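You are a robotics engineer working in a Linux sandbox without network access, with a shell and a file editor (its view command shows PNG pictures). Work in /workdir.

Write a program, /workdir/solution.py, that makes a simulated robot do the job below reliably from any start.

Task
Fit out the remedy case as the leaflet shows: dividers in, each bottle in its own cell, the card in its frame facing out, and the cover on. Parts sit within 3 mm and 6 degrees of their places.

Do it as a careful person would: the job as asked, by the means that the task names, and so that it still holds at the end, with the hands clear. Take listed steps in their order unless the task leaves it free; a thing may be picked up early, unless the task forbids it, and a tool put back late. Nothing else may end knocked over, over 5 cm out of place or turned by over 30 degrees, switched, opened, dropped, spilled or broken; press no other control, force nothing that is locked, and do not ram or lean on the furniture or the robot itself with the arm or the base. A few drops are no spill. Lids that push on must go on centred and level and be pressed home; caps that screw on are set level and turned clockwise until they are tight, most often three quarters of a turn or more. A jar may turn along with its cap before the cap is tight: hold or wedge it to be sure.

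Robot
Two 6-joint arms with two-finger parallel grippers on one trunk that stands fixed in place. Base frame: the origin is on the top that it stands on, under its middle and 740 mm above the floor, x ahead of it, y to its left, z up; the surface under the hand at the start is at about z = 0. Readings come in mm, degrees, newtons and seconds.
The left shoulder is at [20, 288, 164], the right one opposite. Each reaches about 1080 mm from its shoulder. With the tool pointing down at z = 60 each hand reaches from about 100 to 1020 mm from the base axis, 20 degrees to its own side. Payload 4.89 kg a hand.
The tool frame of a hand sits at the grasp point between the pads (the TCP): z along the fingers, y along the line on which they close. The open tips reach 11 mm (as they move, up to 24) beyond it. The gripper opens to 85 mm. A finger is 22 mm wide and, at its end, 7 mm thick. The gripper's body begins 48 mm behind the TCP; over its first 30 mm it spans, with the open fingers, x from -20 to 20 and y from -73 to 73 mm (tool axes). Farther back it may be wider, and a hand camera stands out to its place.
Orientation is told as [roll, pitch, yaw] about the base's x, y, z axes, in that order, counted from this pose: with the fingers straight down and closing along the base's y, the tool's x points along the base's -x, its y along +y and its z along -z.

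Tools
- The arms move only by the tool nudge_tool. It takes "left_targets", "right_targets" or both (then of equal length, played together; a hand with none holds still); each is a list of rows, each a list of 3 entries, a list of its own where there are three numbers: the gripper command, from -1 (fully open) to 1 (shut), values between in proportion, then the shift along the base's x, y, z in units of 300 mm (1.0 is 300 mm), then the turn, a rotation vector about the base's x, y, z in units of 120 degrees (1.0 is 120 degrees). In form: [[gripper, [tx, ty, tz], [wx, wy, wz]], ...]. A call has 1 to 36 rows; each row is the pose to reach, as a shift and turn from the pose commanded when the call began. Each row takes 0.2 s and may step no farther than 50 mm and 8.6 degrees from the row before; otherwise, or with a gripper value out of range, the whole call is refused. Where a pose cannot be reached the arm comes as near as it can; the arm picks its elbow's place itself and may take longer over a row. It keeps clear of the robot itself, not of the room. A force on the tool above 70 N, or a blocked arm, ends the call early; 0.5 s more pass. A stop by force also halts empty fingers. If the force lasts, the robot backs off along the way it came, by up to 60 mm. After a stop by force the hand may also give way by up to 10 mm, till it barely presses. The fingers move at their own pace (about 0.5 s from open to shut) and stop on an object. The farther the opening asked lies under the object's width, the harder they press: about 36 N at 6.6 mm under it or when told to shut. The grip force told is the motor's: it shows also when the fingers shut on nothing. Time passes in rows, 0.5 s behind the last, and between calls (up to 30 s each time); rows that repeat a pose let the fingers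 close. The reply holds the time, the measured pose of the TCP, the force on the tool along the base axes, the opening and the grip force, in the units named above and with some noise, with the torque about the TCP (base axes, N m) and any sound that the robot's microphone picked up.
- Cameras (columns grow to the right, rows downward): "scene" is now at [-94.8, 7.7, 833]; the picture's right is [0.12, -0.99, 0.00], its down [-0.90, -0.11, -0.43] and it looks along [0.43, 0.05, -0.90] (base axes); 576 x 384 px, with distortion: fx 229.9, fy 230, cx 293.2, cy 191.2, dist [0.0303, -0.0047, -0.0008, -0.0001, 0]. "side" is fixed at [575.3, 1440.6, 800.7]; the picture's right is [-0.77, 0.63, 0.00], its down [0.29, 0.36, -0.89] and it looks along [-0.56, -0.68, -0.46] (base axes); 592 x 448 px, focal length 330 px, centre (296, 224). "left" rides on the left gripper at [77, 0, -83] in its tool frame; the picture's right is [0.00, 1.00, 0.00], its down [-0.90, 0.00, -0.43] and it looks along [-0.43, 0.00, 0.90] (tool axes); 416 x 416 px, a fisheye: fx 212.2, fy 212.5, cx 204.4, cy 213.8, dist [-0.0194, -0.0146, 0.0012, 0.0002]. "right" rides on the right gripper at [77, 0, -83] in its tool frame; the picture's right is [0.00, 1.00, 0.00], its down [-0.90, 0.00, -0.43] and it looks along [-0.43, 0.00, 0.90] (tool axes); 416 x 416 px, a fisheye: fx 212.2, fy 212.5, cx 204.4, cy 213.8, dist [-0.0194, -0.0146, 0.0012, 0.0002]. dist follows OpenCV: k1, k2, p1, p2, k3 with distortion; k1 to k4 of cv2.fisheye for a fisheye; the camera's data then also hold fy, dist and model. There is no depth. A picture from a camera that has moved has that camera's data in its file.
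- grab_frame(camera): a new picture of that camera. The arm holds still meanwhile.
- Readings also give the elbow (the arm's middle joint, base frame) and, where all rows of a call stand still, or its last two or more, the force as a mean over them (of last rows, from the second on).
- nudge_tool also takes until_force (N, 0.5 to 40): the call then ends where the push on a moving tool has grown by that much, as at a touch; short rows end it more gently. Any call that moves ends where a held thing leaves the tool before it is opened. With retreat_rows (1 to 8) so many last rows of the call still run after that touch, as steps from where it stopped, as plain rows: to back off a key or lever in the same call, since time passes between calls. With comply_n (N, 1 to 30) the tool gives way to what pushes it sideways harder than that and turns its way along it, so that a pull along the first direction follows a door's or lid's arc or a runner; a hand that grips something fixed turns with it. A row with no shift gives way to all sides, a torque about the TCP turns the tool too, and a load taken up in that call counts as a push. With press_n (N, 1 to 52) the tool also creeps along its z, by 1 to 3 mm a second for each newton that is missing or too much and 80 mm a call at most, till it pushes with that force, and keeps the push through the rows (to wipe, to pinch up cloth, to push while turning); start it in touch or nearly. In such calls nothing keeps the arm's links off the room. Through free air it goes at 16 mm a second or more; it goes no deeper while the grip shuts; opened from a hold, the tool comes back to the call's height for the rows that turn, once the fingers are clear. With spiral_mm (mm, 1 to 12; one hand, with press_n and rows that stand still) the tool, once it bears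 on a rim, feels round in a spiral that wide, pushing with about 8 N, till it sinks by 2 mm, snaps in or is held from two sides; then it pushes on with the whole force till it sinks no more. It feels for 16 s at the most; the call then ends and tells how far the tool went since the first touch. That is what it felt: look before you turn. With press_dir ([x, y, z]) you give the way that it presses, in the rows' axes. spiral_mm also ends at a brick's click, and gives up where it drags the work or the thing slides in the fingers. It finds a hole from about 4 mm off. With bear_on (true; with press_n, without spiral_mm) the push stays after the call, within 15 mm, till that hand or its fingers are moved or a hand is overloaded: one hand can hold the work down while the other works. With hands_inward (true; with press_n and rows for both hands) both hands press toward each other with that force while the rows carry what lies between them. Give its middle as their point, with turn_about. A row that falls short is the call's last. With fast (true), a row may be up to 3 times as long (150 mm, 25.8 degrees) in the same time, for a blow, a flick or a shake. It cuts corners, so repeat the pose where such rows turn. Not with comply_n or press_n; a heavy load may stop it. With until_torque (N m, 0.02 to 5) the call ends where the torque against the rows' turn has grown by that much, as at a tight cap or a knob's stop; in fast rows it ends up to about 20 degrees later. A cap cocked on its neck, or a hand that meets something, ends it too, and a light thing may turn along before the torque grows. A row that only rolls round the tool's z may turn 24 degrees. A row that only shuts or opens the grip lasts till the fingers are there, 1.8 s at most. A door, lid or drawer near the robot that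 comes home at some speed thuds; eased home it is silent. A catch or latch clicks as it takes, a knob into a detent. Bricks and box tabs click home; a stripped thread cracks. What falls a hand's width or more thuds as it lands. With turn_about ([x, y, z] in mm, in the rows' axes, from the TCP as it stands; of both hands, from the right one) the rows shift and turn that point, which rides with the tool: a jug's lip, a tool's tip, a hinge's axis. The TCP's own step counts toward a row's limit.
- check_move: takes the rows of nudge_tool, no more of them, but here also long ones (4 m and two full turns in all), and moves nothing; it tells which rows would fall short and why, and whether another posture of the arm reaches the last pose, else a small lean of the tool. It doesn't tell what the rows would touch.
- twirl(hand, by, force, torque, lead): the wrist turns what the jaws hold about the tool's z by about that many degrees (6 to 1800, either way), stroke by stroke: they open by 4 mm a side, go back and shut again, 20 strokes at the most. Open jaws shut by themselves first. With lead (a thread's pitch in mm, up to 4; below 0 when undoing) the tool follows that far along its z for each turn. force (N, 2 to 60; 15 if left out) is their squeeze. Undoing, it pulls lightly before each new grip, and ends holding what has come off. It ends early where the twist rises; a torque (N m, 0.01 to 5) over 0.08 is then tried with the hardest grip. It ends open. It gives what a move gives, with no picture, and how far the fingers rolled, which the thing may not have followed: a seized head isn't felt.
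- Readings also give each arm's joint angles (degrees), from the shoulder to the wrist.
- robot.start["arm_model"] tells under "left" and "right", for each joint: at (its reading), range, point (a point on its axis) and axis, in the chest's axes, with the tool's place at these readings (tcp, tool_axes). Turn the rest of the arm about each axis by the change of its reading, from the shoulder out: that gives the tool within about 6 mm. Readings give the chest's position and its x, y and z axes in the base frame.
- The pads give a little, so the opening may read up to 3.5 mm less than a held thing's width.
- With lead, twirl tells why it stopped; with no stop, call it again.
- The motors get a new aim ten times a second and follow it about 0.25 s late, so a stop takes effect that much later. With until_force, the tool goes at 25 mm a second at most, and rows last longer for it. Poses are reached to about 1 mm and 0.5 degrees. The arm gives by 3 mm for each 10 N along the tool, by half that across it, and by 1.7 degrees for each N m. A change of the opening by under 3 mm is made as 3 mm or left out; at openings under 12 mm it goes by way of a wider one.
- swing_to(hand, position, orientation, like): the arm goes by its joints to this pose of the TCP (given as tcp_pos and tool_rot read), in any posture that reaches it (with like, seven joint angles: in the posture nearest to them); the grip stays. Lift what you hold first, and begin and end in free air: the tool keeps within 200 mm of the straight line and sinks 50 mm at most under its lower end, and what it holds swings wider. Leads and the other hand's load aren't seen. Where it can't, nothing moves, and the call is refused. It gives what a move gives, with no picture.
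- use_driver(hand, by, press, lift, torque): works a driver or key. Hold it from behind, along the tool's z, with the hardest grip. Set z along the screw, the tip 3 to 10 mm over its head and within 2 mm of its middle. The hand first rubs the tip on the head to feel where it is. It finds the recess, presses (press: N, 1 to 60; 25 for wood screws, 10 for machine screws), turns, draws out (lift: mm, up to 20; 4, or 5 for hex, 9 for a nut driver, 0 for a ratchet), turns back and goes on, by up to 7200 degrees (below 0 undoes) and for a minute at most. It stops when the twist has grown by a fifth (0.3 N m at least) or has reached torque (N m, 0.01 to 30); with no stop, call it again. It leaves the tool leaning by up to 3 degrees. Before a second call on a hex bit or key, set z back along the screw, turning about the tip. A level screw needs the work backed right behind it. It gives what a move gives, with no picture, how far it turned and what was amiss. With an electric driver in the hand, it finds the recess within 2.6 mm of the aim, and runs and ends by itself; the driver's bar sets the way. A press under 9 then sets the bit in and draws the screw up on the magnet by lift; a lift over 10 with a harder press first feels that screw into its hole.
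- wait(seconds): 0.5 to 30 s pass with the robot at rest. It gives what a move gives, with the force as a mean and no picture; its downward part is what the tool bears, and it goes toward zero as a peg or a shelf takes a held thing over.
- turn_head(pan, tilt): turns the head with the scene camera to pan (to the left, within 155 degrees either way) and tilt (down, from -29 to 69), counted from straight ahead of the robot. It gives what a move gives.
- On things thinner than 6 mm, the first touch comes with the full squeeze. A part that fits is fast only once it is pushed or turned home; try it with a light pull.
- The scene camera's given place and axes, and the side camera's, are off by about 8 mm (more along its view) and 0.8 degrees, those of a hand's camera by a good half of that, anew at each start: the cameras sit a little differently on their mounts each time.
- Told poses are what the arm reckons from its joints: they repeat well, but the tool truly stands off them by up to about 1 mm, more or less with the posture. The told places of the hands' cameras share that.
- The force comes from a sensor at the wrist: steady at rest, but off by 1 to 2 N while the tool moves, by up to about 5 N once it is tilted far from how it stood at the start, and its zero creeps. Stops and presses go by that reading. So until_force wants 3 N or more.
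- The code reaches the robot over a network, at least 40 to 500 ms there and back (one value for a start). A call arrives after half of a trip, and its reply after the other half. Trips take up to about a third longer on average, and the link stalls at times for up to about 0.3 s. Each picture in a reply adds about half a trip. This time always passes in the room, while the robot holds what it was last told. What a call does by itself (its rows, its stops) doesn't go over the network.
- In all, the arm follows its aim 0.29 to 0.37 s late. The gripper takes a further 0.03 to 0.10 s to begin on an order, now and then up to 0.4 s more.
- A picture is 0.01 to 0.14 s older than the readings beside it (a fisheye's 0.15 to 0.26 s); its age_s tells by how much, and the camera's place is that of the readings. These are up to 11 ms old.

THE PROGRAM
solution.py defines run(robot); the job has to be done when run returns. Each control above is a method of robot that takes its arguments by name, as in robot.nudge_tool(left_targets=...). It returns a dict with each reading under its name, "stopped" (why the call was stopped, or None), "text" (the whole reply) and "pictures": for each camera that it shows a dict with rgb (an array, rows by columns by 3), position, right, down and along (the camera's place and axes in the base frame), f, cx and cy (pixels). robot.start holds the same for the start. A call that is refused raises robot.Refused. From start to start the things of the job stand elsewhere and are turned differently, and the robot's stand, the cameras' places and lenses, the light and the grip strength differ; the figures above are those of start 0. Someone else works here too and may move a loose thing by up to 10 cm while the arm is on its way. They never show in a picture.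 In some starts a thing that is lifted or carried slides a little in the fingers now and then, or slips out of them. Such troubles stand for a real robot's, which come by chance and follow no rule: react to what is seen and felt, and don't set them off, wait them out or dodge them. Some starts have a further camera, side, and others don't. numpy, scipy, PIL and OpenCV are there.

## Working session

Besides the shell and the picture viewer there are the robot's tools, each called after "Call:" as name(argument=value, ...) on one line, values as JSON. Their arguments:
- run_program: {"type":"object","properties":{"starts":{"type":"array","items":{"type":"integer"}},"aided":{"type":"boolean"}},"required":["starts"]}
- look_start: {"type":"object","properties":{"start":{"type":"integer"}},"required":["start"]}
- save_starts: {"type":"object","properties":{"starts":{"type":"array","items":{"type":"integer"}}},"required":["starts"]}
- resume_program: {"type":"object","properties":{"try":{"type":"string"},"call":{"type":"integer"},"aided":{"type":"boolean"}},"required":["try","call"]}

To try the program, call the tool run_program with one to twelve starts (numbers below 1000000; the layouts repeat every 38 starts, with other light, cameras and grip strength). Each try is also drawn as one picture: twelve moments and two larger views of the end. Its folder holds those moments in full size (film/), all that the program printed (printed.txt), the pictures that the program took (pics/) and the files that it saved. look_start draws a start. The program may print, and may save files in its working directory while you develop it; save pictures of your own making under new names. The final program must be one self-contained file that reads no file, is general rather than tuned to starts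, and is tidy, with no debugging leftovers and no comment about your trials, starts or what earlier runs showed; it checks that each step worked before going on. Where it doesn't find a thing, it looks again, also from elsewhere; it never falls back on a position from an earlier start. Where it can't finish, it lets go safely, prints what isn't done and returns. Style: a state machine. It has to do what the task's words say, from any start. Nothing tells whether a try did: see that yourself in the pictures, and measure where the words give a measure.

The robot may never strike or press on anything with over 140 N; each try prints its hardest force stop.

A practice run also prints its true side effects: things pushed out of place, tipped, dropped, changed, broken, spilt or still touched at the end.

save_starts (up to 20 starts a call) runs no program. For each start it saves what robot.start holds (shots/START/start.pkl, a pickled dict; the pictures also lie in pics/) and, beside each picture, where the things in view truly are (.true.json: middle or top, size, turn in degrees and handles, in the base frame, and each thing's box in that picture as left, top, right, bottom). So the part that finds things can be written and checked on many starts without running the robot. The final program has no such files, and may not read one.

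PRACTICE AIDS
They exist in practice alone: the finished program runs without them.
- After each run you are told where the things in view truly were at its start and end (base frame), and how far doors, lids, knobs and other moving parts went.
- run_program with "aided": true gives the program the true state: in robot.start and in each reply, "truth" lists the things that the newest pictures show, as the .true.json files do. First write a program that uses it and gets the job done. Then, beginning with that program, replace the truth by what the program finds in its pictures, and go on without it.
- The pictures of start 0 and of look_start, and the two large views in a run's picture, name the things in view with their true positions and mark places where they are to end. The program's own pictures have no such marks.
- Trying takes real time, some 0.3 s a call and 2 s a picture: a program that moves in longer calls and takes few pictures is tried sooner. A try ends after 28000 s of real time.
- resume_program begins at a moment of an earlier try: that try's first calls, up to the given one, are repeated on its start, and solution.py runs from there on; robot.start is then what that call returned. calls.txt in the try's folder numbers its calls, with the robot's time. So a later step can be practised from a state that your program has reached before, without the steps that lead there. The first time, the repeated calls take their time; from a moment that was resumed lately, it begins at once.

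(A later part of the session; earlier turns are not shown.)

```bash
cd /workdir; cat src/a_head.py src/b_parts.py src/c_gripper.py
```

```text
"""Fits out the remedy case: dividers, bottles, card and cover.

All seeing is done with the two hand cameras, by fitting models of the parts to the pictures.
Lengths are in mm, angles in degrees, poses are 4 x 4 matrices in the base frame.
"""
import copy
import heapq
import itertools
from dataclasses import dataclass
from enum import Enum, auto
from functools import cache, cached_property

import cv2
import numpy as np
from numpy.linalg import inv, norm
from scipy import ndimage
from scipy.optimize import least_squares, linear_sum_assignment
from scipy.spatial.transform import Rotation
from scipy.stats import gmean


# ---------------------------------------------------------------- geometry

def frame(x=0.0, y=0.0, z=0.0, yaw=0.0, pitch=0.0, roll=0.0):
    pose = np.eye(4)
    pose[:3, :3] = Rotation.from_euler("xyz", [roll, pitch, yaw], degrees=True).as_matrix()
    pose[:3, 3] = x, y, z
    return pose


def small_move(step):
    """The pose of a shift (first three numbers) and a rotation vector (last three)."""
    pose = np.eye(4)
    pose[:3, :3] = Rotation.from_rotvec(np.radians(step[3:6])).as_matrix()
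    pose[:3, 3] = step[:3]
    return pose


def shifted(pose, shift):
    moved = pose.copy()
    moved[:3, 3] += shift
    return moved


def raised(pose, height):
    return shifted(pose, [0, 0, height])


def apply(pose, points):
    return np.asarray(points, float) @ pose[:3, :3].T + pose[:3, 3]


def turn_between(start, end):
    return Rotation.from_matrix(end[:3, :3] @ start[:3, :3].T).as_rotvec(degrees=True)


def gap_between(start, end):
    return norm(end[:3, 3] - start[:3, 3])


def blend(start, end, share):
    pose = shifted(start, share * (end[:3, 3] - start[:3, 3]))
    pose[:3, :3] = Rotation.from_rotvec(np.radians(share * turn_between(start, end))).as_matrix() @ start[:3, :3]
    return pose


def yaw_of(pose):
    """Heading of a pose, taken from its y axis so that a pitch does not affect it."""
    return np.degrees(np.arctan2(-pose[0, 1], pose[1, 1]))


def tilt_of(pose):
    return np.degrees(np.arccos(np.clip(pose[2, 2], -1, 1)))


def is_lying(pose):
    return tilt_of(pose) > 20


def wrap(angle):
    return (angle + 180) % 360 - 180


def unit(vectors):
    return vectors / (norm(vectors, axis=-1, keepdims=True) + 1e-12)


class Solid:
    """A thing made of boxes: (x0, x1, y0, y1, z0, z1, tone of the top, tone of the sides).

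    The tones tell how bright it looks in the picture layer that it is seen by.
    """

    def __init__(self, boxes, layer="pale", background=2.5):
        table = np.array([(*box, 0, 0)[:8] for box in boxes], float)
        self.low = np.minimum(table[:, 0:6:2], table[:, 1:6:2])
        self.high = np.maximum(table[:, 0:6:2], table[:, 1:6:2])
        self.tones, self.layer, self.background = table[:, 6:], layer, background

    def cast(self, origin, rays):
        """For each ray, the multiple of it at which it meets the solid, and the tone there."""
        with np.errstate(divide="ignore", invalid="ignore"):
            first = (self.low - origin).T[:, None] / rays.T[..., None]
            second = (self.high - origin).T[:, None] / rays.T[..., None]
        entries = np.minimum(first, second)
        enter, leave = entries.max(0), np.maximum(first, second).min(0)
        enter = np.where((enter <= leave) & (enter > 0), enter, np.inf)
        rows, box = np.arange(len(rays)), enter.argmin(1)
        reach, on_side = enter[rows, box], entries[:, rows, box].argmax(0) != 2
        return reach, np.where(np.isfinite(reach), self.tones[box, on_side.astype(int)], self.background)

    def distance(self, points):
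        """How far the nearest of the points is from the solid; below zero if it is inside."""
        beyond = np.maximum(self.low.T[:, None] - points.T[..., None], points.T[..., None] - self.high.T[:, None])
        return (norm(np.maximum(beyond, 0), axis=0) + np.minimum(beyond.max(0), 0)).min(initial=np.inf)

    @cached_property
    def edges(self):
        points, directions = [], []
        for low, high, axis in ((low, high, axis) for low, high in zip(self.low, self.high) for axis in range(3)):
            length = high[axis] - low[axis]
            count = max(2 if length > 3 else 1, round(length / 4))
            others = [other for other in range(3) if other != axis]
            for corner in itertools.product(*[(low[other], high[other]) for other in others]):
                line = np.empty((count, 3))
                line[:, axis], line[:, others] = low[axis] + (np.arange(count) + 0.5) * length / count, corner
                points.append(line)
                directions.append(np.tile(np.eye(3)[axis], (count, 1)))
        return np.concatenate(points), np.concatenate(directions)

    def outline(self, origin):
        """Points along the edges, and the edges' directions."""
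        return self.edges


class Lathe:
    """A thing made of cylinders round its z axis: (radius, z0, z1, tone)."""

    def __init__(self, cylinders, layer=None):
        self.radii, self.bottoms, self.tops, self.tones = np.array([(*row, 0)[:4] for row in cylinders], float).T
        self.layer = layer

    def cast(self, origin, rays):
        flat = np.maximum((rays[:, :2] ** 2).sum(1), 1e-12)[:, None]
        nearest = -(rays[:, :2] @ origin[:2])[:, None] / flat
        with np.errstate(divide="ignore", invalid="ignore"):
            half = np.sqrt(nearest ** 2 - (origin[:2] @ origin[:2] - self.radii ** 2) / flat)
            first, second = (self.bottoms - origin[2]) / rays[:, 2:], (self.tops - origin[2]) / rays[:, 2:]
        enter = np.maximum(nearest - half, np.minimum(first, second))
        leave = np.minimum(nearest + half, np.maximum(first, second))
        enter = np.where((enter <= leave) & (enter > 0), enter, np.inf)
        reach = enter.min(1)
        return reach, np.where(np.isfinite(reach), self.tones[enter.argmin(1)], 0.0)

    def distance(self, points):
        aside = norm(points[:, :2], axis=1)[:, None] - self.radii
        along = np.maximum(self.bottoms - points[:, 2:], points[:, 2:] - self.tops)
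        outside = np.hypot(np.maximum(aside, 0), np.maximum(along, 0))
        return (outside + np.minimum(np.maximum(aside, along), 0)).min(initial=np.inf)

    @cached_property
    def edges(self):
        points, directions = [], []
        for radius, bottom, top in zip(self.radii, self.bottoms, self.tops):
            angles = np.linspace(0, 2 * np.pi, 4 * round(radius * 0.6), endpoint=False)
            ring = np.c_[np.cos(angles), np.sin(angles), 0 * angles]
            points += [ring * radius + [0, 0, z] for z in (bottom, top)]
            directions += [np.cross([0, 0, 1], ring)] * 2
        return np.concatenate(points), np.concatenate(directions)

    def outline(self, origin):
        """Points along the rims and along the sides as seen from origin, and their directions."""
        points, directions = [self.edges[0]], [self.edges[1]]
        bearing, distance = np.arctan2(origin[1], origin[0]), norm(origin[:2])
        for radius, bottom, top in zip(self.radii, self.bottoms, self.tops):
            heights = np.arange(bottom + 1.5, top, 3.0)
            for angle in bearing + np.arccos(min(radius / (distance + 1e-9), 1)) * np.array([-1, 1]):
                points.append(np.outer(heights, [0, 0, 1]) + radius * np.array([np.cos(angle), np.sin(angle), 0]))
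                directions.append(np.tile([0.0, 0, 1], (len(heights), 1)))
        return np.concatenate(points), np.concatenate(directions)


def clearance(body, pose, obstacles, enough=30.0):
    """The smallest gap between a body and the obstacles (body, pose), counted up to `enough`."""
    own = apply(pose, body.edges[0])
    gap = enough
    for other, other_pose in obstacles:
        theirs = apply(other_pose, other.edges[0])
        low, high = np.maximum(own.min(0), theirs.min(0)) - gap, np.minimum(own.max(0), theirs.max(0)) + gap
        if (low < high).all():
            near_own, near_theirs = (points[((points > low) & (points < high)).all(1)] for points in (own, theirs))
            gap = min(gap, other.distance(apply(inv(other_pose), near_own)), body.distance(apply(inv(pose), near_theirs)))
        if gap < 0:
            break
    return gap


# ---------------------------------------------------------------- the parts

PALE, WALNUT, BRASS, SHADOW = (5.0, 4.0), (2.0, 1.0), (4.5, 3.5), (0.5, 0.5)
FLOOR_Z, WALL_Z, LINER_Z = 8.0, 40.0, 48.0
LONG_SLOTS, SHORT_SLOTS = (22.0, -22.0), (0.0, 44.0, -44.0)
LONG, SHORT, DIVIDER_HEIGHT = 179.0, 135.0, 32.0
CARD_WIDTH, CARD_HEIGHT = 60.0, 42.0
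FRAME_Y, FRAME_FLOOR_Z, FRAME_TOP_Z = -78.4, 14.0, 36.0
COVER_HEIGHT, KNOB_TOP = 80.0, 104.0
RACK_Z, RACK_PITCH, RAILS_WIDTH = 6.0, 36.0, 56.0

DARK, BULB, WHITE, LABEL, COLLAR = 0.0, 0.2, 0.5, 4.0, 5.0
PROFILES = {
    "dropper": [(16.7, 3.5, 44, LABEL), (16.7, 44, 50, DARK), (12, 50, 60, DARK), (11.6, 60, 74.5, COLLAR),
                (5.5, 74.5, 103, BULB)],
    "spray": [(15.7, 3.5, 50.5, LABEL), (15.7, 50.5, 55, DARK), (11, 55, 62, DARK), (11.1, 62, 75, COLLAR),
              (8, 75, 93, WHITE)],
    "pill": [(17.1, 3.5, 43, LABEL), (17.1, 43, 47, DARK), (12, 47, 54, DARK), (13.1, 54, 69, COLLAR)],
}
# The leaflet's rows from the back to the front, each from left to right.
ROWS = [("dropper", ("red", "yellow", "blue", "green")),
        ("spray", ("green", "yellow", "red", "blue")),
        ("pill", ("blue", "green", "yellow", "red"))]
COLOURS = ROWS[0][1]


def between_slots(end, slots, width):
    """The stretches from -end to end that remain when slots of that width are cut out."""
    cuts = [-end] + [slot + side * width / 2 for slot in sorted(slots) for side in (-1, 1)] + [end]
    return list(zip(cuts[::2], cuts[1::2]))


def moved_boxes(boxes, place):
    """The boxes at a place that is turned by a multiple of 90 degrees."""
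    return [(*apply(place, np.reshape(box[:6], (3, 2)).T).T.round(6).ravel(), *box[6:]) for box in boxes]


def case_boxes():
    """The case: x to the right and y to the back as seen from its card frame, z up from the table."""
    boxes = [(-96, 96, -74, 74, 0, FLOOR_Z, 1.5, 1.0), (-34, 34, -74, -77, 11, FRAME_TOP_Z, *BRASS),
             (-34, 34, -74, -82, 11, FRAME_FLOOR_Z, *BRASS)]
    for side in (-1, 1):
        boxes += [(-96, 96, side * 68, side * 74, 0, WALL_Z, *WALNUT),
                  (side * 90, side * 96, -74, 74, 0, WALL_Z, *WALNUT),
                  (side * 31, side * 34, -74, -82, 11, FRAME_TOP_Z, *BRASS),
                  (side * 26, side * 34, -80, -82, 11, FRAME_TOP_Z, *BRASS),
                  (-89, 89, side * 64.1, side * 68, FLOOR_Z, WALL_Z - 0.5, *SHADOW),
                  (side * 86.1, side * 90, -67, 67, FLOOR_Z, WALL_Z - 0.5, *SHADOW)]
        for z0, z1, width, trim in ((FLOOR_Z, WALL_Z, 4.6, 0.0), (WALL_Z, LINER_Z, 5.4, 0.5)):
            boxes += [(x0, x1, side * 64, side * (68 - trim), z0, z1, *PALE)
                      for x0, x1 in between_slots(90 - trim, SHORT_SLOTS, width)]
            boxes += [(side * 86, side * (90 - trim), y0, y1, z0, z1, *PALE)
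                      for y0, y1 in between_slots(68 - trim, LONG_SLOTS, width)]
    return boxes


def divider_boxes(length):
    """A divider: x along it, z up from its lower edge."""
    middle, tones = DIVIDER_HEIGHT / 2, (5.5, 4.0)
    if length == LONG:
        return [(-length / 2, length / 2, -2, 2, 0, middle, 3.5, 4.0)] + [
            (x0, x1, -2, 2, middle, DIVIDER_HEIGHT, *tones) for x0, x1 in between_slots(length / 2, SHORT_SLOTS, 5.4)]
    return [(-length / 2, length / 2, -2, 2, middle, DIVIDER_HEIGHT, *tones)] + [
        (x0, x1, -2, 2, 0, middle, *tones) for x0, x1 in between_slots(length / 2, LONG_SLOTS, 4.6)]


CASE_BODY = Solid([(-96, 96, -74, 74, 0, FLOOR_Z), (-34, 34, -74, -82, 0, FRAME_TOP_Z)] + [
    box for side in (-1, 1) for box in (
        (-96, 96, side * 64, side * 74, 0, WALL_Z), (side * 86, side * 96, -74, 74, 0, WALL_Z),
        (-90, 90, side * 64, side * 68, 0, LINER_Z), (side * 86, side * 90, -68, 68, 0, LINER_Z))])
CASE_BLOCK = Solid([(-96, 96, -74, 74, 0, LINER_Z - 3)])
# The rack: y runs from the card to the long dividers.
RACK_BOXES = [(-50, 50, -120, 84, 0, RACK_Z, 2.6, 2.0), (16, 28, -120, 84, RACK_Z, 16, 3.0, 2.0),
              (-16, -28, -120, 84, RACK_Z, 16, 3.0, 2.0)]
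RACK_BODY = Solid(RACK_BOXES)
# The leaflet's board: its foot lies along y at the origin, and it leans toward +x.
LEAFLET_LEAN, LEAFLET_WIDTH = 28.0, 426.0
LEAFLET_BODY = Solid([(0, 40, -LEAFLET_WIDTH / 2 - 8, LEAFLET_WIDTH / 2 + 8, 0, 320)])

ANY_YAW = tuple(range(0, 360, 15))


@dataclass(eq=False)
class Part:
    name: str
    kind: str
    looks: list                 # models by which it is seen
    body: object                # model by which it is kept clear of
    home: np.ndarray            # its place in the case's frame
    tips_z: float               # how high above its foot the finger tips take it
    width: float                # its width there
    grip_yaws: tuple            # from where it can be taken
    home_yaws: tuple            # how it may be turned at its place
    boxes: list = None
    in_rack: np.ndarray = None  # its place in the rack's frame
    pose: np.ndarray = None
    origin: np.ndarray = None   # where it stood when it was last taken
    fitted: bool = False
    tries: int = 0
    delays: int = 0             # how often it was put off for the sake of the others

    @property
    def is_bottle(self):
        return self.kind in PROFILES

    @property
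    def may_lean(self):
        """Whether it is a flat part that has come back into the rack, where it may stand askew."""
        return self.in_rack is not None and self.origin is not None

    @property
    def colour(self):
        return self.looks[0].layer


def make_parts():
    """The parts in the leaflet's order."""
    parts = []
    homes = [frame(0, y, FLOOR_Z) for y in LONG_SLOTS] + [frame(x, 0, FLOOR_Z, 90) for x in SHORT_SLOTS]
    for index, home in enumerate(homes):
        boxes = divider_boxes(LONG if index < 2 else SHORT)
        name = f"long divider {index + 1}" if index < 2 else f"short divider {index - 1}"
        parts.append(Part(name, "divider", [Solid(boxes)], Solid(boxes), home, 11, 4, (0, 180), (0, 180),
                          boxes, frame(0, RACK_PITCH * (2 - index), RACK_Z)))
    for row, (kind, colours) in enumerate(ROWS):
        radius, collar_z = next(cylinder[:2] for cylinder in PROFILES[kind] if cylinder[3] == COLLAR)
        for column, colour in enumerate(colours):
            body = Lathe(PROFILES[kind], colour)
            home = frame(44 * column - 66, 44 - 44 * row, FLOOR_Z)
            parts.append(Part(f"{colour} {kind} bottle", kind, [body], body, home, collar_z + 1, 2 * radius, ANY_YAW, ANY_YAW))
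    # The card has its print toward -y.
    boxes = [(-CARD_WIDTH / 2, CARD_WIDTH / 2, -1, 1, 0, CARD_HEIGHT, 5.5, 5.0)]
    parts.append(Part("card", "card", [Solid(boxes)], Solid(boxes), frame(0, FRAME_Y, FRAME_FLOOR_Z), 25, 2,
                      (0, 180), (0,), boxes, frame(0, -3 * RACK_PITCH, RACK_Z)))
    box = (-96, 96, -74, 74, 0, COVER_HEIGHT)
    looks = [Solid([(*box, 2.5, 0.5)]), Solid([(*box, 3.0, 3.0)], "walnut", 0.0),
             Lathe([(12.5, KNOB_TOP - 3, KNOB_TOP, COLLAR)], "yellow")]
    parts.append(Part("cover", "cover", looks, Solid([box, (-12, 12, -12, 12, 0, KNOB_TOP)]), frame(0, 0, WALL_Z),
                      83, 25, tuple(range(0, 360, 30)), (0, 180)))
    return parts


# ---------------------------------------------------------------- the gripper

# A hand's pose is that of its TCP with z up along the wrist, x away from the camera and y along
# the line on which the fingers close; with no yaw, pitch or roll the fingers point straight down.
CAMERA_PLACE = np.array([-77.0, 0.0, 82.6])
WRIST_HEIGHT = 242.0
FULLY_OPEN = 85.0


def tip_depth(opening):
    """How far the finger tips reach beyond the TCP."""
    return float(np.interp(opening, [0, 20, 42, 64, 85], [24, 24, 22, 18, 11]))


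def tips_z(hand):
    """The height of the lowest corner of nearly shut fingers."""
    return apply(hand, [(side, 0, -tip_depth(0)) for side in (-11, 11)])[:, 2].min()


def finger_boxes(opening):
    half, tip = opening / 2, -tip_depth(opening)
    boxes = [(-20, 20, -42, 42, 54, 90)]
    for side in (-1, 1):
        boxes += [(-11, 11, side * half, side * (half + 6.5), tip, tip + 10),
                  (-11, 11, side * half, side * (half + 11.5), tip + 10, tip + 42),
                  (-20, 20, side * (half + 4), side * (half + 31), tip + 42, tip + 66),
                  (-20, 20, side * min(half + 4, 14), side * (61 + half / 3), tip + 66, 85)]
    return boxes


@cache
def hand_body(opening):
    """The fingers with the camera and the wrist."""
    return Solid(finger_boxes(opening) + [(-98, -20, -22, 22, 66, 125), (-42, 42, -42, 42, 85, 280)])


def finger_screen(opening):
    """What the fingers hide from the camera."""
    return Solid(finger_boxes(opening + 3))
```

```bash
cd /workdir; cat src/d_vision.py
```

```text
# ---------------------------------------------------------------- seeing

WORK_X, WORK_Y = (-30.0, 700.0), (-520.0, 640.0)
# How a bottle may rest: the height of what it rests on, and whether it lies.
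STANDING, LYING = (0, False), (0, True)
AT_CASE = [(FLOOR_Z, False), (WALL_Z, False), (WALL_Z + 3, True)]


def on_work_area(point):
    return WORK_X[0] < point[0] < WORK_X[1] and WORK_Y[0] < point[1] < WORK_Y[1]


def ramp(values, start, end):
    return np.clip((values - start) / (end - start), 0, 1)


def colour_layers(rgb, table_colour):
    """Splits a picture into layers by colour, with the wooden table as the reference for the light."""
    red, green, blue = np.moveaxis(rgb * np.float32([1.0, 0.75, 0.55] / table_colour), -1, 0)
    most, least = np.maximum.reduce([red, green, blue]), np.minimum.reduce([red, green, blue])
    excess = {"red": np.maximum(red - 1.8 * green - 0.2, red - 1.3 * green - 0.4),
              "yellow": np.minimum(2.1 * green - blue - 1.2 * red, 3.0 * (red - 0.8 * green)),
              "green": 2.0 * np.minimum(green - 1.15 * red, green - 1.15 * blue),
              "blue": np.minimum(blue - 1.3 * red, 2.5 * (blue - green))}
    layers = {name: 0.7 * np.maximum(values, 0) for name, values in excess.items()}
    layers.update({"is " + name: ramp((values - 0.05) / (most + 0.3), 0.0, 0.12) for name, values in excess.items()})
    layers["is white"] = ramp(least, 0.6, 1.1) * ramp(least / (most + 0.01), 0.6, 0.75)
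    layers["is dark"] = ramp(most, 0.9, 0.5)
    layers["pale"] = np.sqrt(np.maximum(0.62 * red + 0.72 * green - 0.3 * blue, 0) + 0.05)
    redness = (red - green) / (red + green + 0.1) - 0.5 * (green - blue) / (green + blue + 0.1)
    layers["walnut"] = cv2.GaussianBlur(5 * np.clip(redness, 0.03, 0.15), None, 1.0)
    return layers


class View:
    """One picture of a hand camera. `camera` is its pose: x right, y down, z along the view."""

    def __init__(self, picture, camera, screens, table_colour):
        self.rgb = np.asarray(picture["rgb"], np.float32)
        self.focal = np.array([picture["f"], picture.get("fy", picture["f"])], float)
        self.centre = np.array([picture["cx"], picture["cy"]], float)
        self.distortion = np.array(picture["dist"], float)
        self.camera, self.screens = camera, screens
        self.layers = colour_layers(self.rgb, table_colour)

    @property
    def origin(self):
        return self.camera[:3, 3]

    def behind(self, screens):
        """The same view, knowing of further things (body, pose) that may hide others."""
        view = copy.copy(self)
        view.screens = self.screens + screens
        return view

    def lens(self, angle):
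        return np.polyval(np.r_[self.distortion[::-1], 1], angle ** 2)

    def project(self, points, camera=None):
        camera = self.camera if camera is None else camera
        local = (np.asarray(points, float) - camera[:3, 3]) @ camera[:3, :3]
        radius = np.hypot(local[..., 0], local[..., 1]) + 1e-9
        angle = np.minimum(np.arctan2(radius, local[..., 2]), 1.4)
        return local[..., :2] * (angle * self.lens(angle) / radius)[..., None] * self.focal + self.centre

    def rays(self, pixels):
        plane = (np.asarray(pixels, float) - self.centre) / self.focal
        angle = bent = np.minimum(norm(plane, axis=-1), 1.2)
        for _ in range(6):
            angle = bent / self.lens(angle)
        local = np.concatenate([unit(plane) * np.sin(angle)[..., None], np.cos(angle)[..., None]], -1)
        return local @ self.camera[:3, :3].T

    def on_plane(self, pixels, z):
        rays = self.rays(pixels)
        return self.origin + rays * ((z - self.origin[2]) / np.minimum(rays[..., 2], -1e-3))[..., None]

    def sample(self, layer, pixels):
        grid = np.float32(pixels).reshape(-1, pixels.shape[-2], 2)
        values = cv2.remap(self.layers[layer], grid, None, cv2.INTER_CUBIC, borderMode=cv2.BORDER_REPLICATE)
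        return values.reshape(pixels.shape[:-1])

    def shows(self, points):
        """Which points lie inside the picture with nothing known in front of them."""
        pixels = self.project(points)
        seen = (norm(pixels - self.centre, axis=1) < 218) & (pixels > 5).all(1)
        seen &= (pixels < np.array(self.rgb.shape[1::-1]) - 6).all(1)
        for body, pose in self.screens:
            back = inv(pose)
            origin = apply(back, self.origin)
            seen[seen] = body.cast(origin, apply(back, points[seen]) - origin)[0] > 0.99
        return seen

    def from_above(self, layer, z, xs, ys):
        """A layer laid out on the level plane at height z, and where it is valid."""
        points = np.stack(np.broadcast_arrays(xs[None, :], ys[:, None], z), -1)
        coarse = points[::3, ::3]
        seen = self.shows(coarse.reshape(-1, 3)).reshape(coarse.shape[:2])
        return self.sample(layer, self.project(points)), cv2.resize(np.float32(seen), points.shape[1::-1]) > 0.99

    def mean_over(self, layer, points):
        """The mean of a layer over those of the points that are in view, and their share."""
        seen = self.shows(points)
        return float(self.sample(layer, self.project(points)) @ seen / (seen.sum() + 1e-9)), seen.mean()


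def match_edges(view, model, pose, search):
    """Looks for a model's outlines within `search` pixels of where they should appear.

    Gives the model's points, the pixels found, the normals in the picture and the edges' strengths.
    """
    origin = apply(inv(pose), view.origin)
    points, directions = model.outline(origin)
    rays = points - origin
    keep = (model.cast(origin, rays)[0] > 0.995) & (norm(np.cross(unit(rays), directions), axis=1) > 0.25)
    keep[keep] = view.shows(apply(pose, points[keep]))
    points, directions, rays = points[keep], directions[keep], rays[keep]
    aside = unit(np.cross(rays, directions)) * 0.003 * norm(rays, axis=1, keepdims=True)
    (reach_a, tone_a), (reach_b, tone_b) = model.cast(origin, rays + aside), model.cast(origin, rays - aside)
    keep = (abs(tone_a - tone_b) >= 1.5) & (np.minimum(reach_a, reach_b) < 1.05)
    if not keep.any():
        return np.empty((0, 3)), np.empty((0, 2)), np.empty((0, 2)), np.empty(0)
    points, directions, to_bright = points[keep], directions[keep], (aside * np.sign(tone_a - tone_b)[:, None])[keep]
    pixels = view.project(apply(pose, points))
    tangents = unit(view.project(apply(pose, points + directions * 0.1)) - pixels)
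    normals = tangents[:, ::-1] * [1, -1]
    normals *= np.sign(((view.project(apply(pose, points + to_bright)) - pixels) * normals).sum(1))[:, None]
    distinct = np.unique(np.round(np.c_[pixels / 2, normals]), axis=0, return_index=True)[1]
    points, pixels, tangents, normals = points[distinct], pixels[distinct], tangents[distinct], normals[distinct]

    steps = np.arange(-search - 1.5, search + 1.51, 0.25)
    lines = pixels[:, None] + steps[None, :, None] * normals[:, None]
    profile = np.mean([view.sample(model.layer, lines + side * tangents[:, None]) for side in (-1, 0, 1)], 0)
    slope = 4 * ndimage.gaussian_filter1d(profile, 2.5, axis=1, order=1, mode="nearest")
    inner = slope[:, 1:-1]
    is_peak = (inner >= slope[:, :-2]) & (inner > slope[:, 2:]) & (abs(steps[1:-1]) <= search)
    best = (is_peak * inner * np.exp(-0.5 * (steps[1:-1] / search) ** 2)).argmax(1)
    rows = np.arange(len(points))
    before, peak, after = slope[rows, best], slope[rows, best + 1], slope[rows, best + 2]
    offset = steps[best + 1] + 0.25 * np.clip((after - before) / (4 * peak - 2 * before - 2 * after + 1e-9), -1, 1)
    return points, pixels + offset[:, None] * normals, normals, np.maximum(peak, 0) * is_peak[rows, best]


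@dataclass
class Fit:
    pose: np.ndarray
    quality: float       # the share of the outline that was found
    count: int           # the number of points on the outline that are in view
    mount: np.ndarray    # the correction of the camera's place on the hand

    @property
    def merit(self):
        return self.quality * self.count / (self.count + 15)


ON_TABLE = (30, 30, 0, 0, 0, 20)


def fit_model(views, models, pose, freedom=ON_TABLE, searches=(6, 3, 2), mount_freedom=(0,) * 6):
    """Moves a thing until the outlines of its models agree with the pictures.

    `freedom` tells how far the pose may be off along and about its own axes, `mount_freedom` the
    same for the camera on the hand. The last unknown is how much bright areas spread in a picture.
    """
    spread = np.r_[freedom, mount_freedom, 0.5]
    free, values = spread > 0, np.zeros(13)
    for search in searches:
        matches = []
        for view, model in itertools.product(views, models):
            corrected = view.behind([])
            corrected.camera = view.camera @ small_move(values[6:12])
            matches.append((view, *match_edges(corrected, model, pose @ small_move(values), search)))
        strengths = np.concatenate([match[4] for match in matches])
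        if len(strengths) < 8:
            return Fit(pose, 0.0, len(strengths), np.eye(4))

        def misses(guess):
            values[free] = guess
            moved, mount = pose @ small_move(values), small_move(values[6:12])
            return values[12] + np.concatenate([
                ((view.project(apply(moved, points), view.camera @ mount) - found) * normals).sum(1)
                for view, points, found, normals, _ in matches])

        def costs(guess):
            miss, scale = misses(guess), max(search / 5, 0.5)
            softened = np.sign(miss) * scale * np.sqrt(np.log1p((miss / scale) ** 2))
            return np.r_[softened * np.clip(strengths / 0.06, 0, 1), guess / spread[free]]

        miss = misses(least_squares(costs, values[free], max_nfev=12).x)
    quality = float(np.mean((abs(miss) < 1.0) * np.clip(strengths / 0.04, 0, 1)))
    return Fit(pose @ small_move(values), quality, len(miss), small_move(values[6:12]))


def best_fit(views, models, guesses, freedom=ON_TABLE, searches=(6, 3, 2)):
    fits = [fit_model(views, models, guess, freedom, searches) for guess in guesses]
    return max(fits, key=lambda fit: fit.merit, default=Fit(None, 0.0, 0, np.eye(4)))


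def guess_by_bars(views, bars, z, count, yaws=range(0, 360, 3)):
    """Poses at which bright level bars (x0, x1, y0, y1) at height z match the pictures best."""
    cell = 2.5
    origins = np.array([view.origin for view in views])
    xs, ys = (np.arange(max(low - 100, centres.min() - 330), min(high + 100, centres.max() + 330), cell)
              for (low, high), centres in zip((WORK_X, WORK_Y), origins.T))
    total, weights = np.zeros((2, len(ys), len(xs)), np.float32)
    for view in views:
        plane, seen = view.from_above("pale", z, xs, ys)
        ridges = np.tanh((cv2.GaussianBlur(plane, None, 0.8) - cv2.GaussianBlur(plane, None, 3.5)) / 0.08)
        offset = np.hypot(xs[None, :] - view.origin[0], ys[:, None] - view.origin[1])
        weight = np.float32(seen / (1 + (offset / 200) ** 4))
        total, weights = total + ridges * weight, weights + weight
    ridges = total / (weights + 0.03)
    half = int(np.abs(bars).max() * 1.42 / cell) + 1
    dots = np.concatenate([np.linspace([x0, y0, 0], [x1, y1, 0], 80) for x0, x1, y0, y1 in bars])
    found = []
    for yaw in yaws:
        pattern = np.zeros((2 * half + 1, 2 * half + 1), np.float32)
        columns, rows = (np.round(apply(frame(yaw=yaw), dots)[:, :2] / cell).astype(int) + half).T
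        pattern[rows, columns] = 1
        scores = cv2.filter2D(ridges, -1, pattern / pattern.sum(), borderType=cv2.BORDER_CONSTANT)
        row, column = np.unravel_index(scores.argmax(), scores.shape)
        found.append((scores[row, column], xs[column], ys[row], yaw))
    chosen = []
    for _, x, y, yaw in sorted(found, reverse=True):
        if all(np.hypot(x - other[0], y - other[1]) > 15 or abs(wrap(yaw - other[2])) > 12 for other in chosen):
            chosen.append((x, y, yaw))
    return [frame(x, y, 0, yaw) for x, y, yaw in chosen[:count]]


def grid_points(xs, ys, zs):
    return np.array(list(itertools.product(xs, ys, zs)), float)


def guess_case(views):
    """Poses at which the pale liner of the case may be; they may be off by a half turn."""
    ring = [(-88, 88, side * 66, side * 66) for side in (-1, 1)] + [(side * 88, side * 88, -66, 66) for side in (-1, 1)]
    return guess_by_bars(views, ring, LINER_Z - 4, 3, range(0, 180, 3))


def find_cover(views, cover, z, allowed):
    """Finds the cover with its rim at height z by its knob, the one yellow disc that all views show there."""
    disc = grid_points((-7, 0, 7), (-7, 0, 7), (0,))

    def yellowness(place):
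        means, shares = np.array([view.mean_over("is yellow", place + disc) for view in views]).T
        return means @ shares / (shares.sum() + 1)

    spots = [view.on_plane(centre, z + KNOB_TOP) for view in views for centre in blob_centres(view, "yellow", 25)]
    knob = max(filter(allowed, spots), key=yellowness, default=None)
    if knob is None:
        return Fit(None, 0.0, 0, np.eye(4))
    corners = np.array([(96, 74, 0), (-96, 74, 0), (-96, -74, 0), (96, -74, 0)])
    sides = np.linspace(corners, np.roll(corners, 1, 0), 24, axis=1)[:, 2:-2]

    def contrast(pose):
        within, beyond = (apply(raised(pose, COVER_HEIGHT), sides * scale) for scale in (0.95, 1.05))
        total = 0.0
        for view, layer in itertools.product(views, ("pale", "walnut")):
            steps = view.sample(layer, view.project(within)) - view.sample(layer, view.project(beyond))
            total += abs((np.tanh(steps / 0.15) * view.shows(beyond.reshape(-1, 3)).reshape(4, -1)).sum(1)).sum()
        return total

    guesses = sorted((frame(*knob[:2], z, yaw) for yaw in range(0, 180, 3)), key=contrast)
    return best_fit(views, cover.looks, guesses[-3:])


def find_leaflet(views):
    """The pose of the leaflet's board, by the white along its foot and its sides."""
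    def border(inset):
        half = LEAFLET_WIDTH / 2 - inset
        corners = [(0, -half, 150), (0, -half, inset), (0, half, inset), (0, half, 150)]
        return np.concatenate([np.linspace(start, end, 12) for start, end in zip(corners, corners[1:])])

    places = grid_points(range(440, 760, 8), range(-400, 500, 15), (0,))
    scores = np.zeros(len(places))
    for view, (inset, sign) in itertools.product(views, ((10, 1), (-10, -1))):
        points = places[:, None] + apply(frame(pitch=LEAFLET_LEAN), border(inset))
        scores += sign * view.sample("is white", view.project(points)).sum(1)
    return frame(*places[scores.argmax()], pitch=LEAFLET_LEAN)


def blob_centres(view, colour, least_area=5):
    mask = np.uint8(view.layers["is " + colour] > 0.6)
    _, _, stats, centres = cv2.connectedComponentsWithStats(mask)
    return [centre for centre, area in zip(centres[1:], stats[1:, cv2.CC_STAT_AREA]) if area >= least_area]


def match_bottle(view, body, pose, reach):
    """Compares a drawing of a bottle with the picture, shifted by up to `reach` pixels.

    Gives the agreement (about 1 at most), the number of pixels compared and the best shift.
    """
    corners = view.project(apply(pose, grid_points((-18, 18), (-18, 18), (0, body.tops.max()))))
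    low = np.maximum(corners.min(0).astype(int) - 3, reach)
    high = np.minimum(corners.max(0).astype(int) + 4, np.array(view.rgb.shape[1::-1]) - reach)
    if (high - low < 6).any():
        return 0.0, 0, np.zeros(2)
    pixels = np.stack(np.meshgrid(np.arange(low[0], high[0]), np.arange(low[1], high[1])), -1)
    rays = view.rays(pixels.reshape(-1, 2))
    distance, tone = body.cast(apply(inv(pose), view.origin), rays @ pose[:3, :3])
    hit = np.isfinite(distance)
    seen = hit.copy()
    seen[hit] = view.shows(view.origin + rays[hit] * distance[hit, None])
    if seen.sum() < max(25, 0.35 * hit.sum()):
        return 0.0, 0, np.zeros(2)
    hit, seen, tone = (values.reshape(pixels.shape[:2]) for values in (hit, seen, tone))
    window = np.s_[low[1] - reach:high[1] + reach, low[0] - reach:high[0] + reach]
    tinted, white, dark = (view.layers["is " + name][window] for name in (body.layer, "white", "dark"))
    regions = [(seen & (tone == COLLAR), 2 * tinted - 1),
               (seen & (tone == LABEL), 2 * np.maximum(tinted, 0.85 * white) - 1),
               (seen & (tone == DARK), dark * (1 - tinted) - 0.7 * tinted - white),
               (seen & (tone == BULB), 2.5 * (dark * (1.5 - tinted) - 0.5 - 0.5 * white)),
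               (seen & (tone == WHITE), 1.5 * (2 * white - 1)),
               (ndimage.binary_dilation(hit, iterations=3) & ~ndimage.binary_dilation(hit), -tinted)]
    scores = sum(cv2.matchTemplate(layer, np.float32(mask), cv2.TM_CCORR) for mask, layer in regions)
    row, column = np.unravel_index(scores.argmax(), scores.shape)
    return float(scores[row, column] / seen.sum()), int(seen.sum()), np.array([column, row]) - reach


def slide_bottle(view, body, pose, reaches=(10, 4, 2)):
    """Slides a bottle over the table to where it matches the picture best; a lying one is turned as well."""
    agreement = 0.0
    for reach in reaches:
        middle = apply(pose, [0, 0, 45])
        turns = (0, -1.5 * reach, 1.5 * reach) if is_lying(pose) else (0,)
        options = [frame(*middle, turn) @ shifted(pose, -middle) for turn in turns]
        (agreement, area, shift), pose = max(((match_bottle(view, body, option, reach), option) for option in options),
                                             key=lambda match: match[0][0])
        if not area:
            break
        pose = shifted(pose, view.on_plane(view.project(middle) + shift, middle[2]) - middle)
    return agreement, pose


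def rate_bottle(views, body, pose):
    """How well a bottle at this pose matches all the views from nearby."""
    near = [view for view in views if norm(pose[:2, 3] - view.origin[:2]) < 330]
    agreements, areas = np.array([match_bottle(view, body, pose, 1)[:2] for view in near] + [(0, 0)]).T
    return np.maximum(agreements, 0) ** 2 @ areas / (areas.sum() + 150) ** 0.5


def settle_bottle(views, body, pose):
    """Shifts and tilts a bottle freely to where it matches the views best."""
    middle = pose @ frame(z=35)
    for size in (12, 12, 12, 6, 6, 6, 3, 3, 3):
        steps = np.r_[np.zeros((1, 6)), size * np.eye(6)[:5], -size * np.eye(6)[:5]]
        middle = max((middle @ small_move(step) for step in steps),
                     key=lambda option: rate_bottle(views, body, option @ frame(z=-35)))
    if not is_lying(middle):
        return frame(*middle[:3, 3]) @ frame(z=-35)
    return frame(*middle[:3, 3], np.degrees(np.arctan2(middle[1, 2], middle[0, 2])), tilt_of(middle)) @ frame(z=-35)


def guess_bottle(view, body, pixel, floor, lies):
    """The poses that a bottle on a floor at that height may have if its label or its collar shows at the pixel."""
    if not lies:
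        return [frame(*view.on_plane(pixel, floor + z)[:2], floor) for z in (25, 68)]
    poses = [frame(*view.on_plane(pixel, floor + body.radii[0]), yaw, pitch=90) @ frame(z=-z)
             for yaw in range(0, 360, 30) for z in (25, 68)]
    return heapq.nlargest(1, poses, key=lambda pose: match_bottle(view, body, pose, 8)[0])


def spot_bottles(views, colour, kinds, allowed, rests, least_rating=2.0):
    """Finds bottles of a colour that rest at allowed places in one of the given ways: {kind: pose}."""
    bodies = {kind: Lathe(PROFILES[kind], colour) for kind in kinds}
    guesses = []
    for view, kind, (floor, lies) in itertools.product(views, kinds, rests):
        def is_plausible(place):
            return allowed(place) and norm(place[:2] - view.origin[:2]) < 280

        for centre in blob_centres(view, colour):
            if lies and not is_plausible(view.on_plane(centre, floor + 17)):
                continue
            for guess in guess_bottle(view, bodies[kind], centre, floor, lies):
                known = any(kind == other_kind and norm(guess - other) < 6 for other_kind, other in guesses)
                if is_plausible(guess[:3, 3]) and not known:
                    agreement, pose = slide_bottle(view, bodies[kind], guess, (8, 3))
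                    if agreement > 0.25 and allowed(pose[:3, 3]):
                        guesses.append((kind, pose))
    rated = [(rate_bottle(views, bodies[kind], pose), kind, pose) for kind, pose in guesses]
    sites = []
    for rating, kind, pose in sorted(rated, key=lambda entry: -entry[0]):
        site = next((site for site in sites if gap_between(site["centre"], pose) < 30), None)
        if site is None:
            sites.append(site := {"centre": pose})
        site.setdefault(kind, (rating, pose))
    ratings = np.array([[site.get(kind, (0,))[0] for site in sites] for kind in kinds])
    pairs = zip(*linear_sum_assignment(ratings, maximize=True))
    return {kinds[row]: sites[column][kinds[row]][1] for row, column in pairs if ratings[row, column] > least_rating}
```

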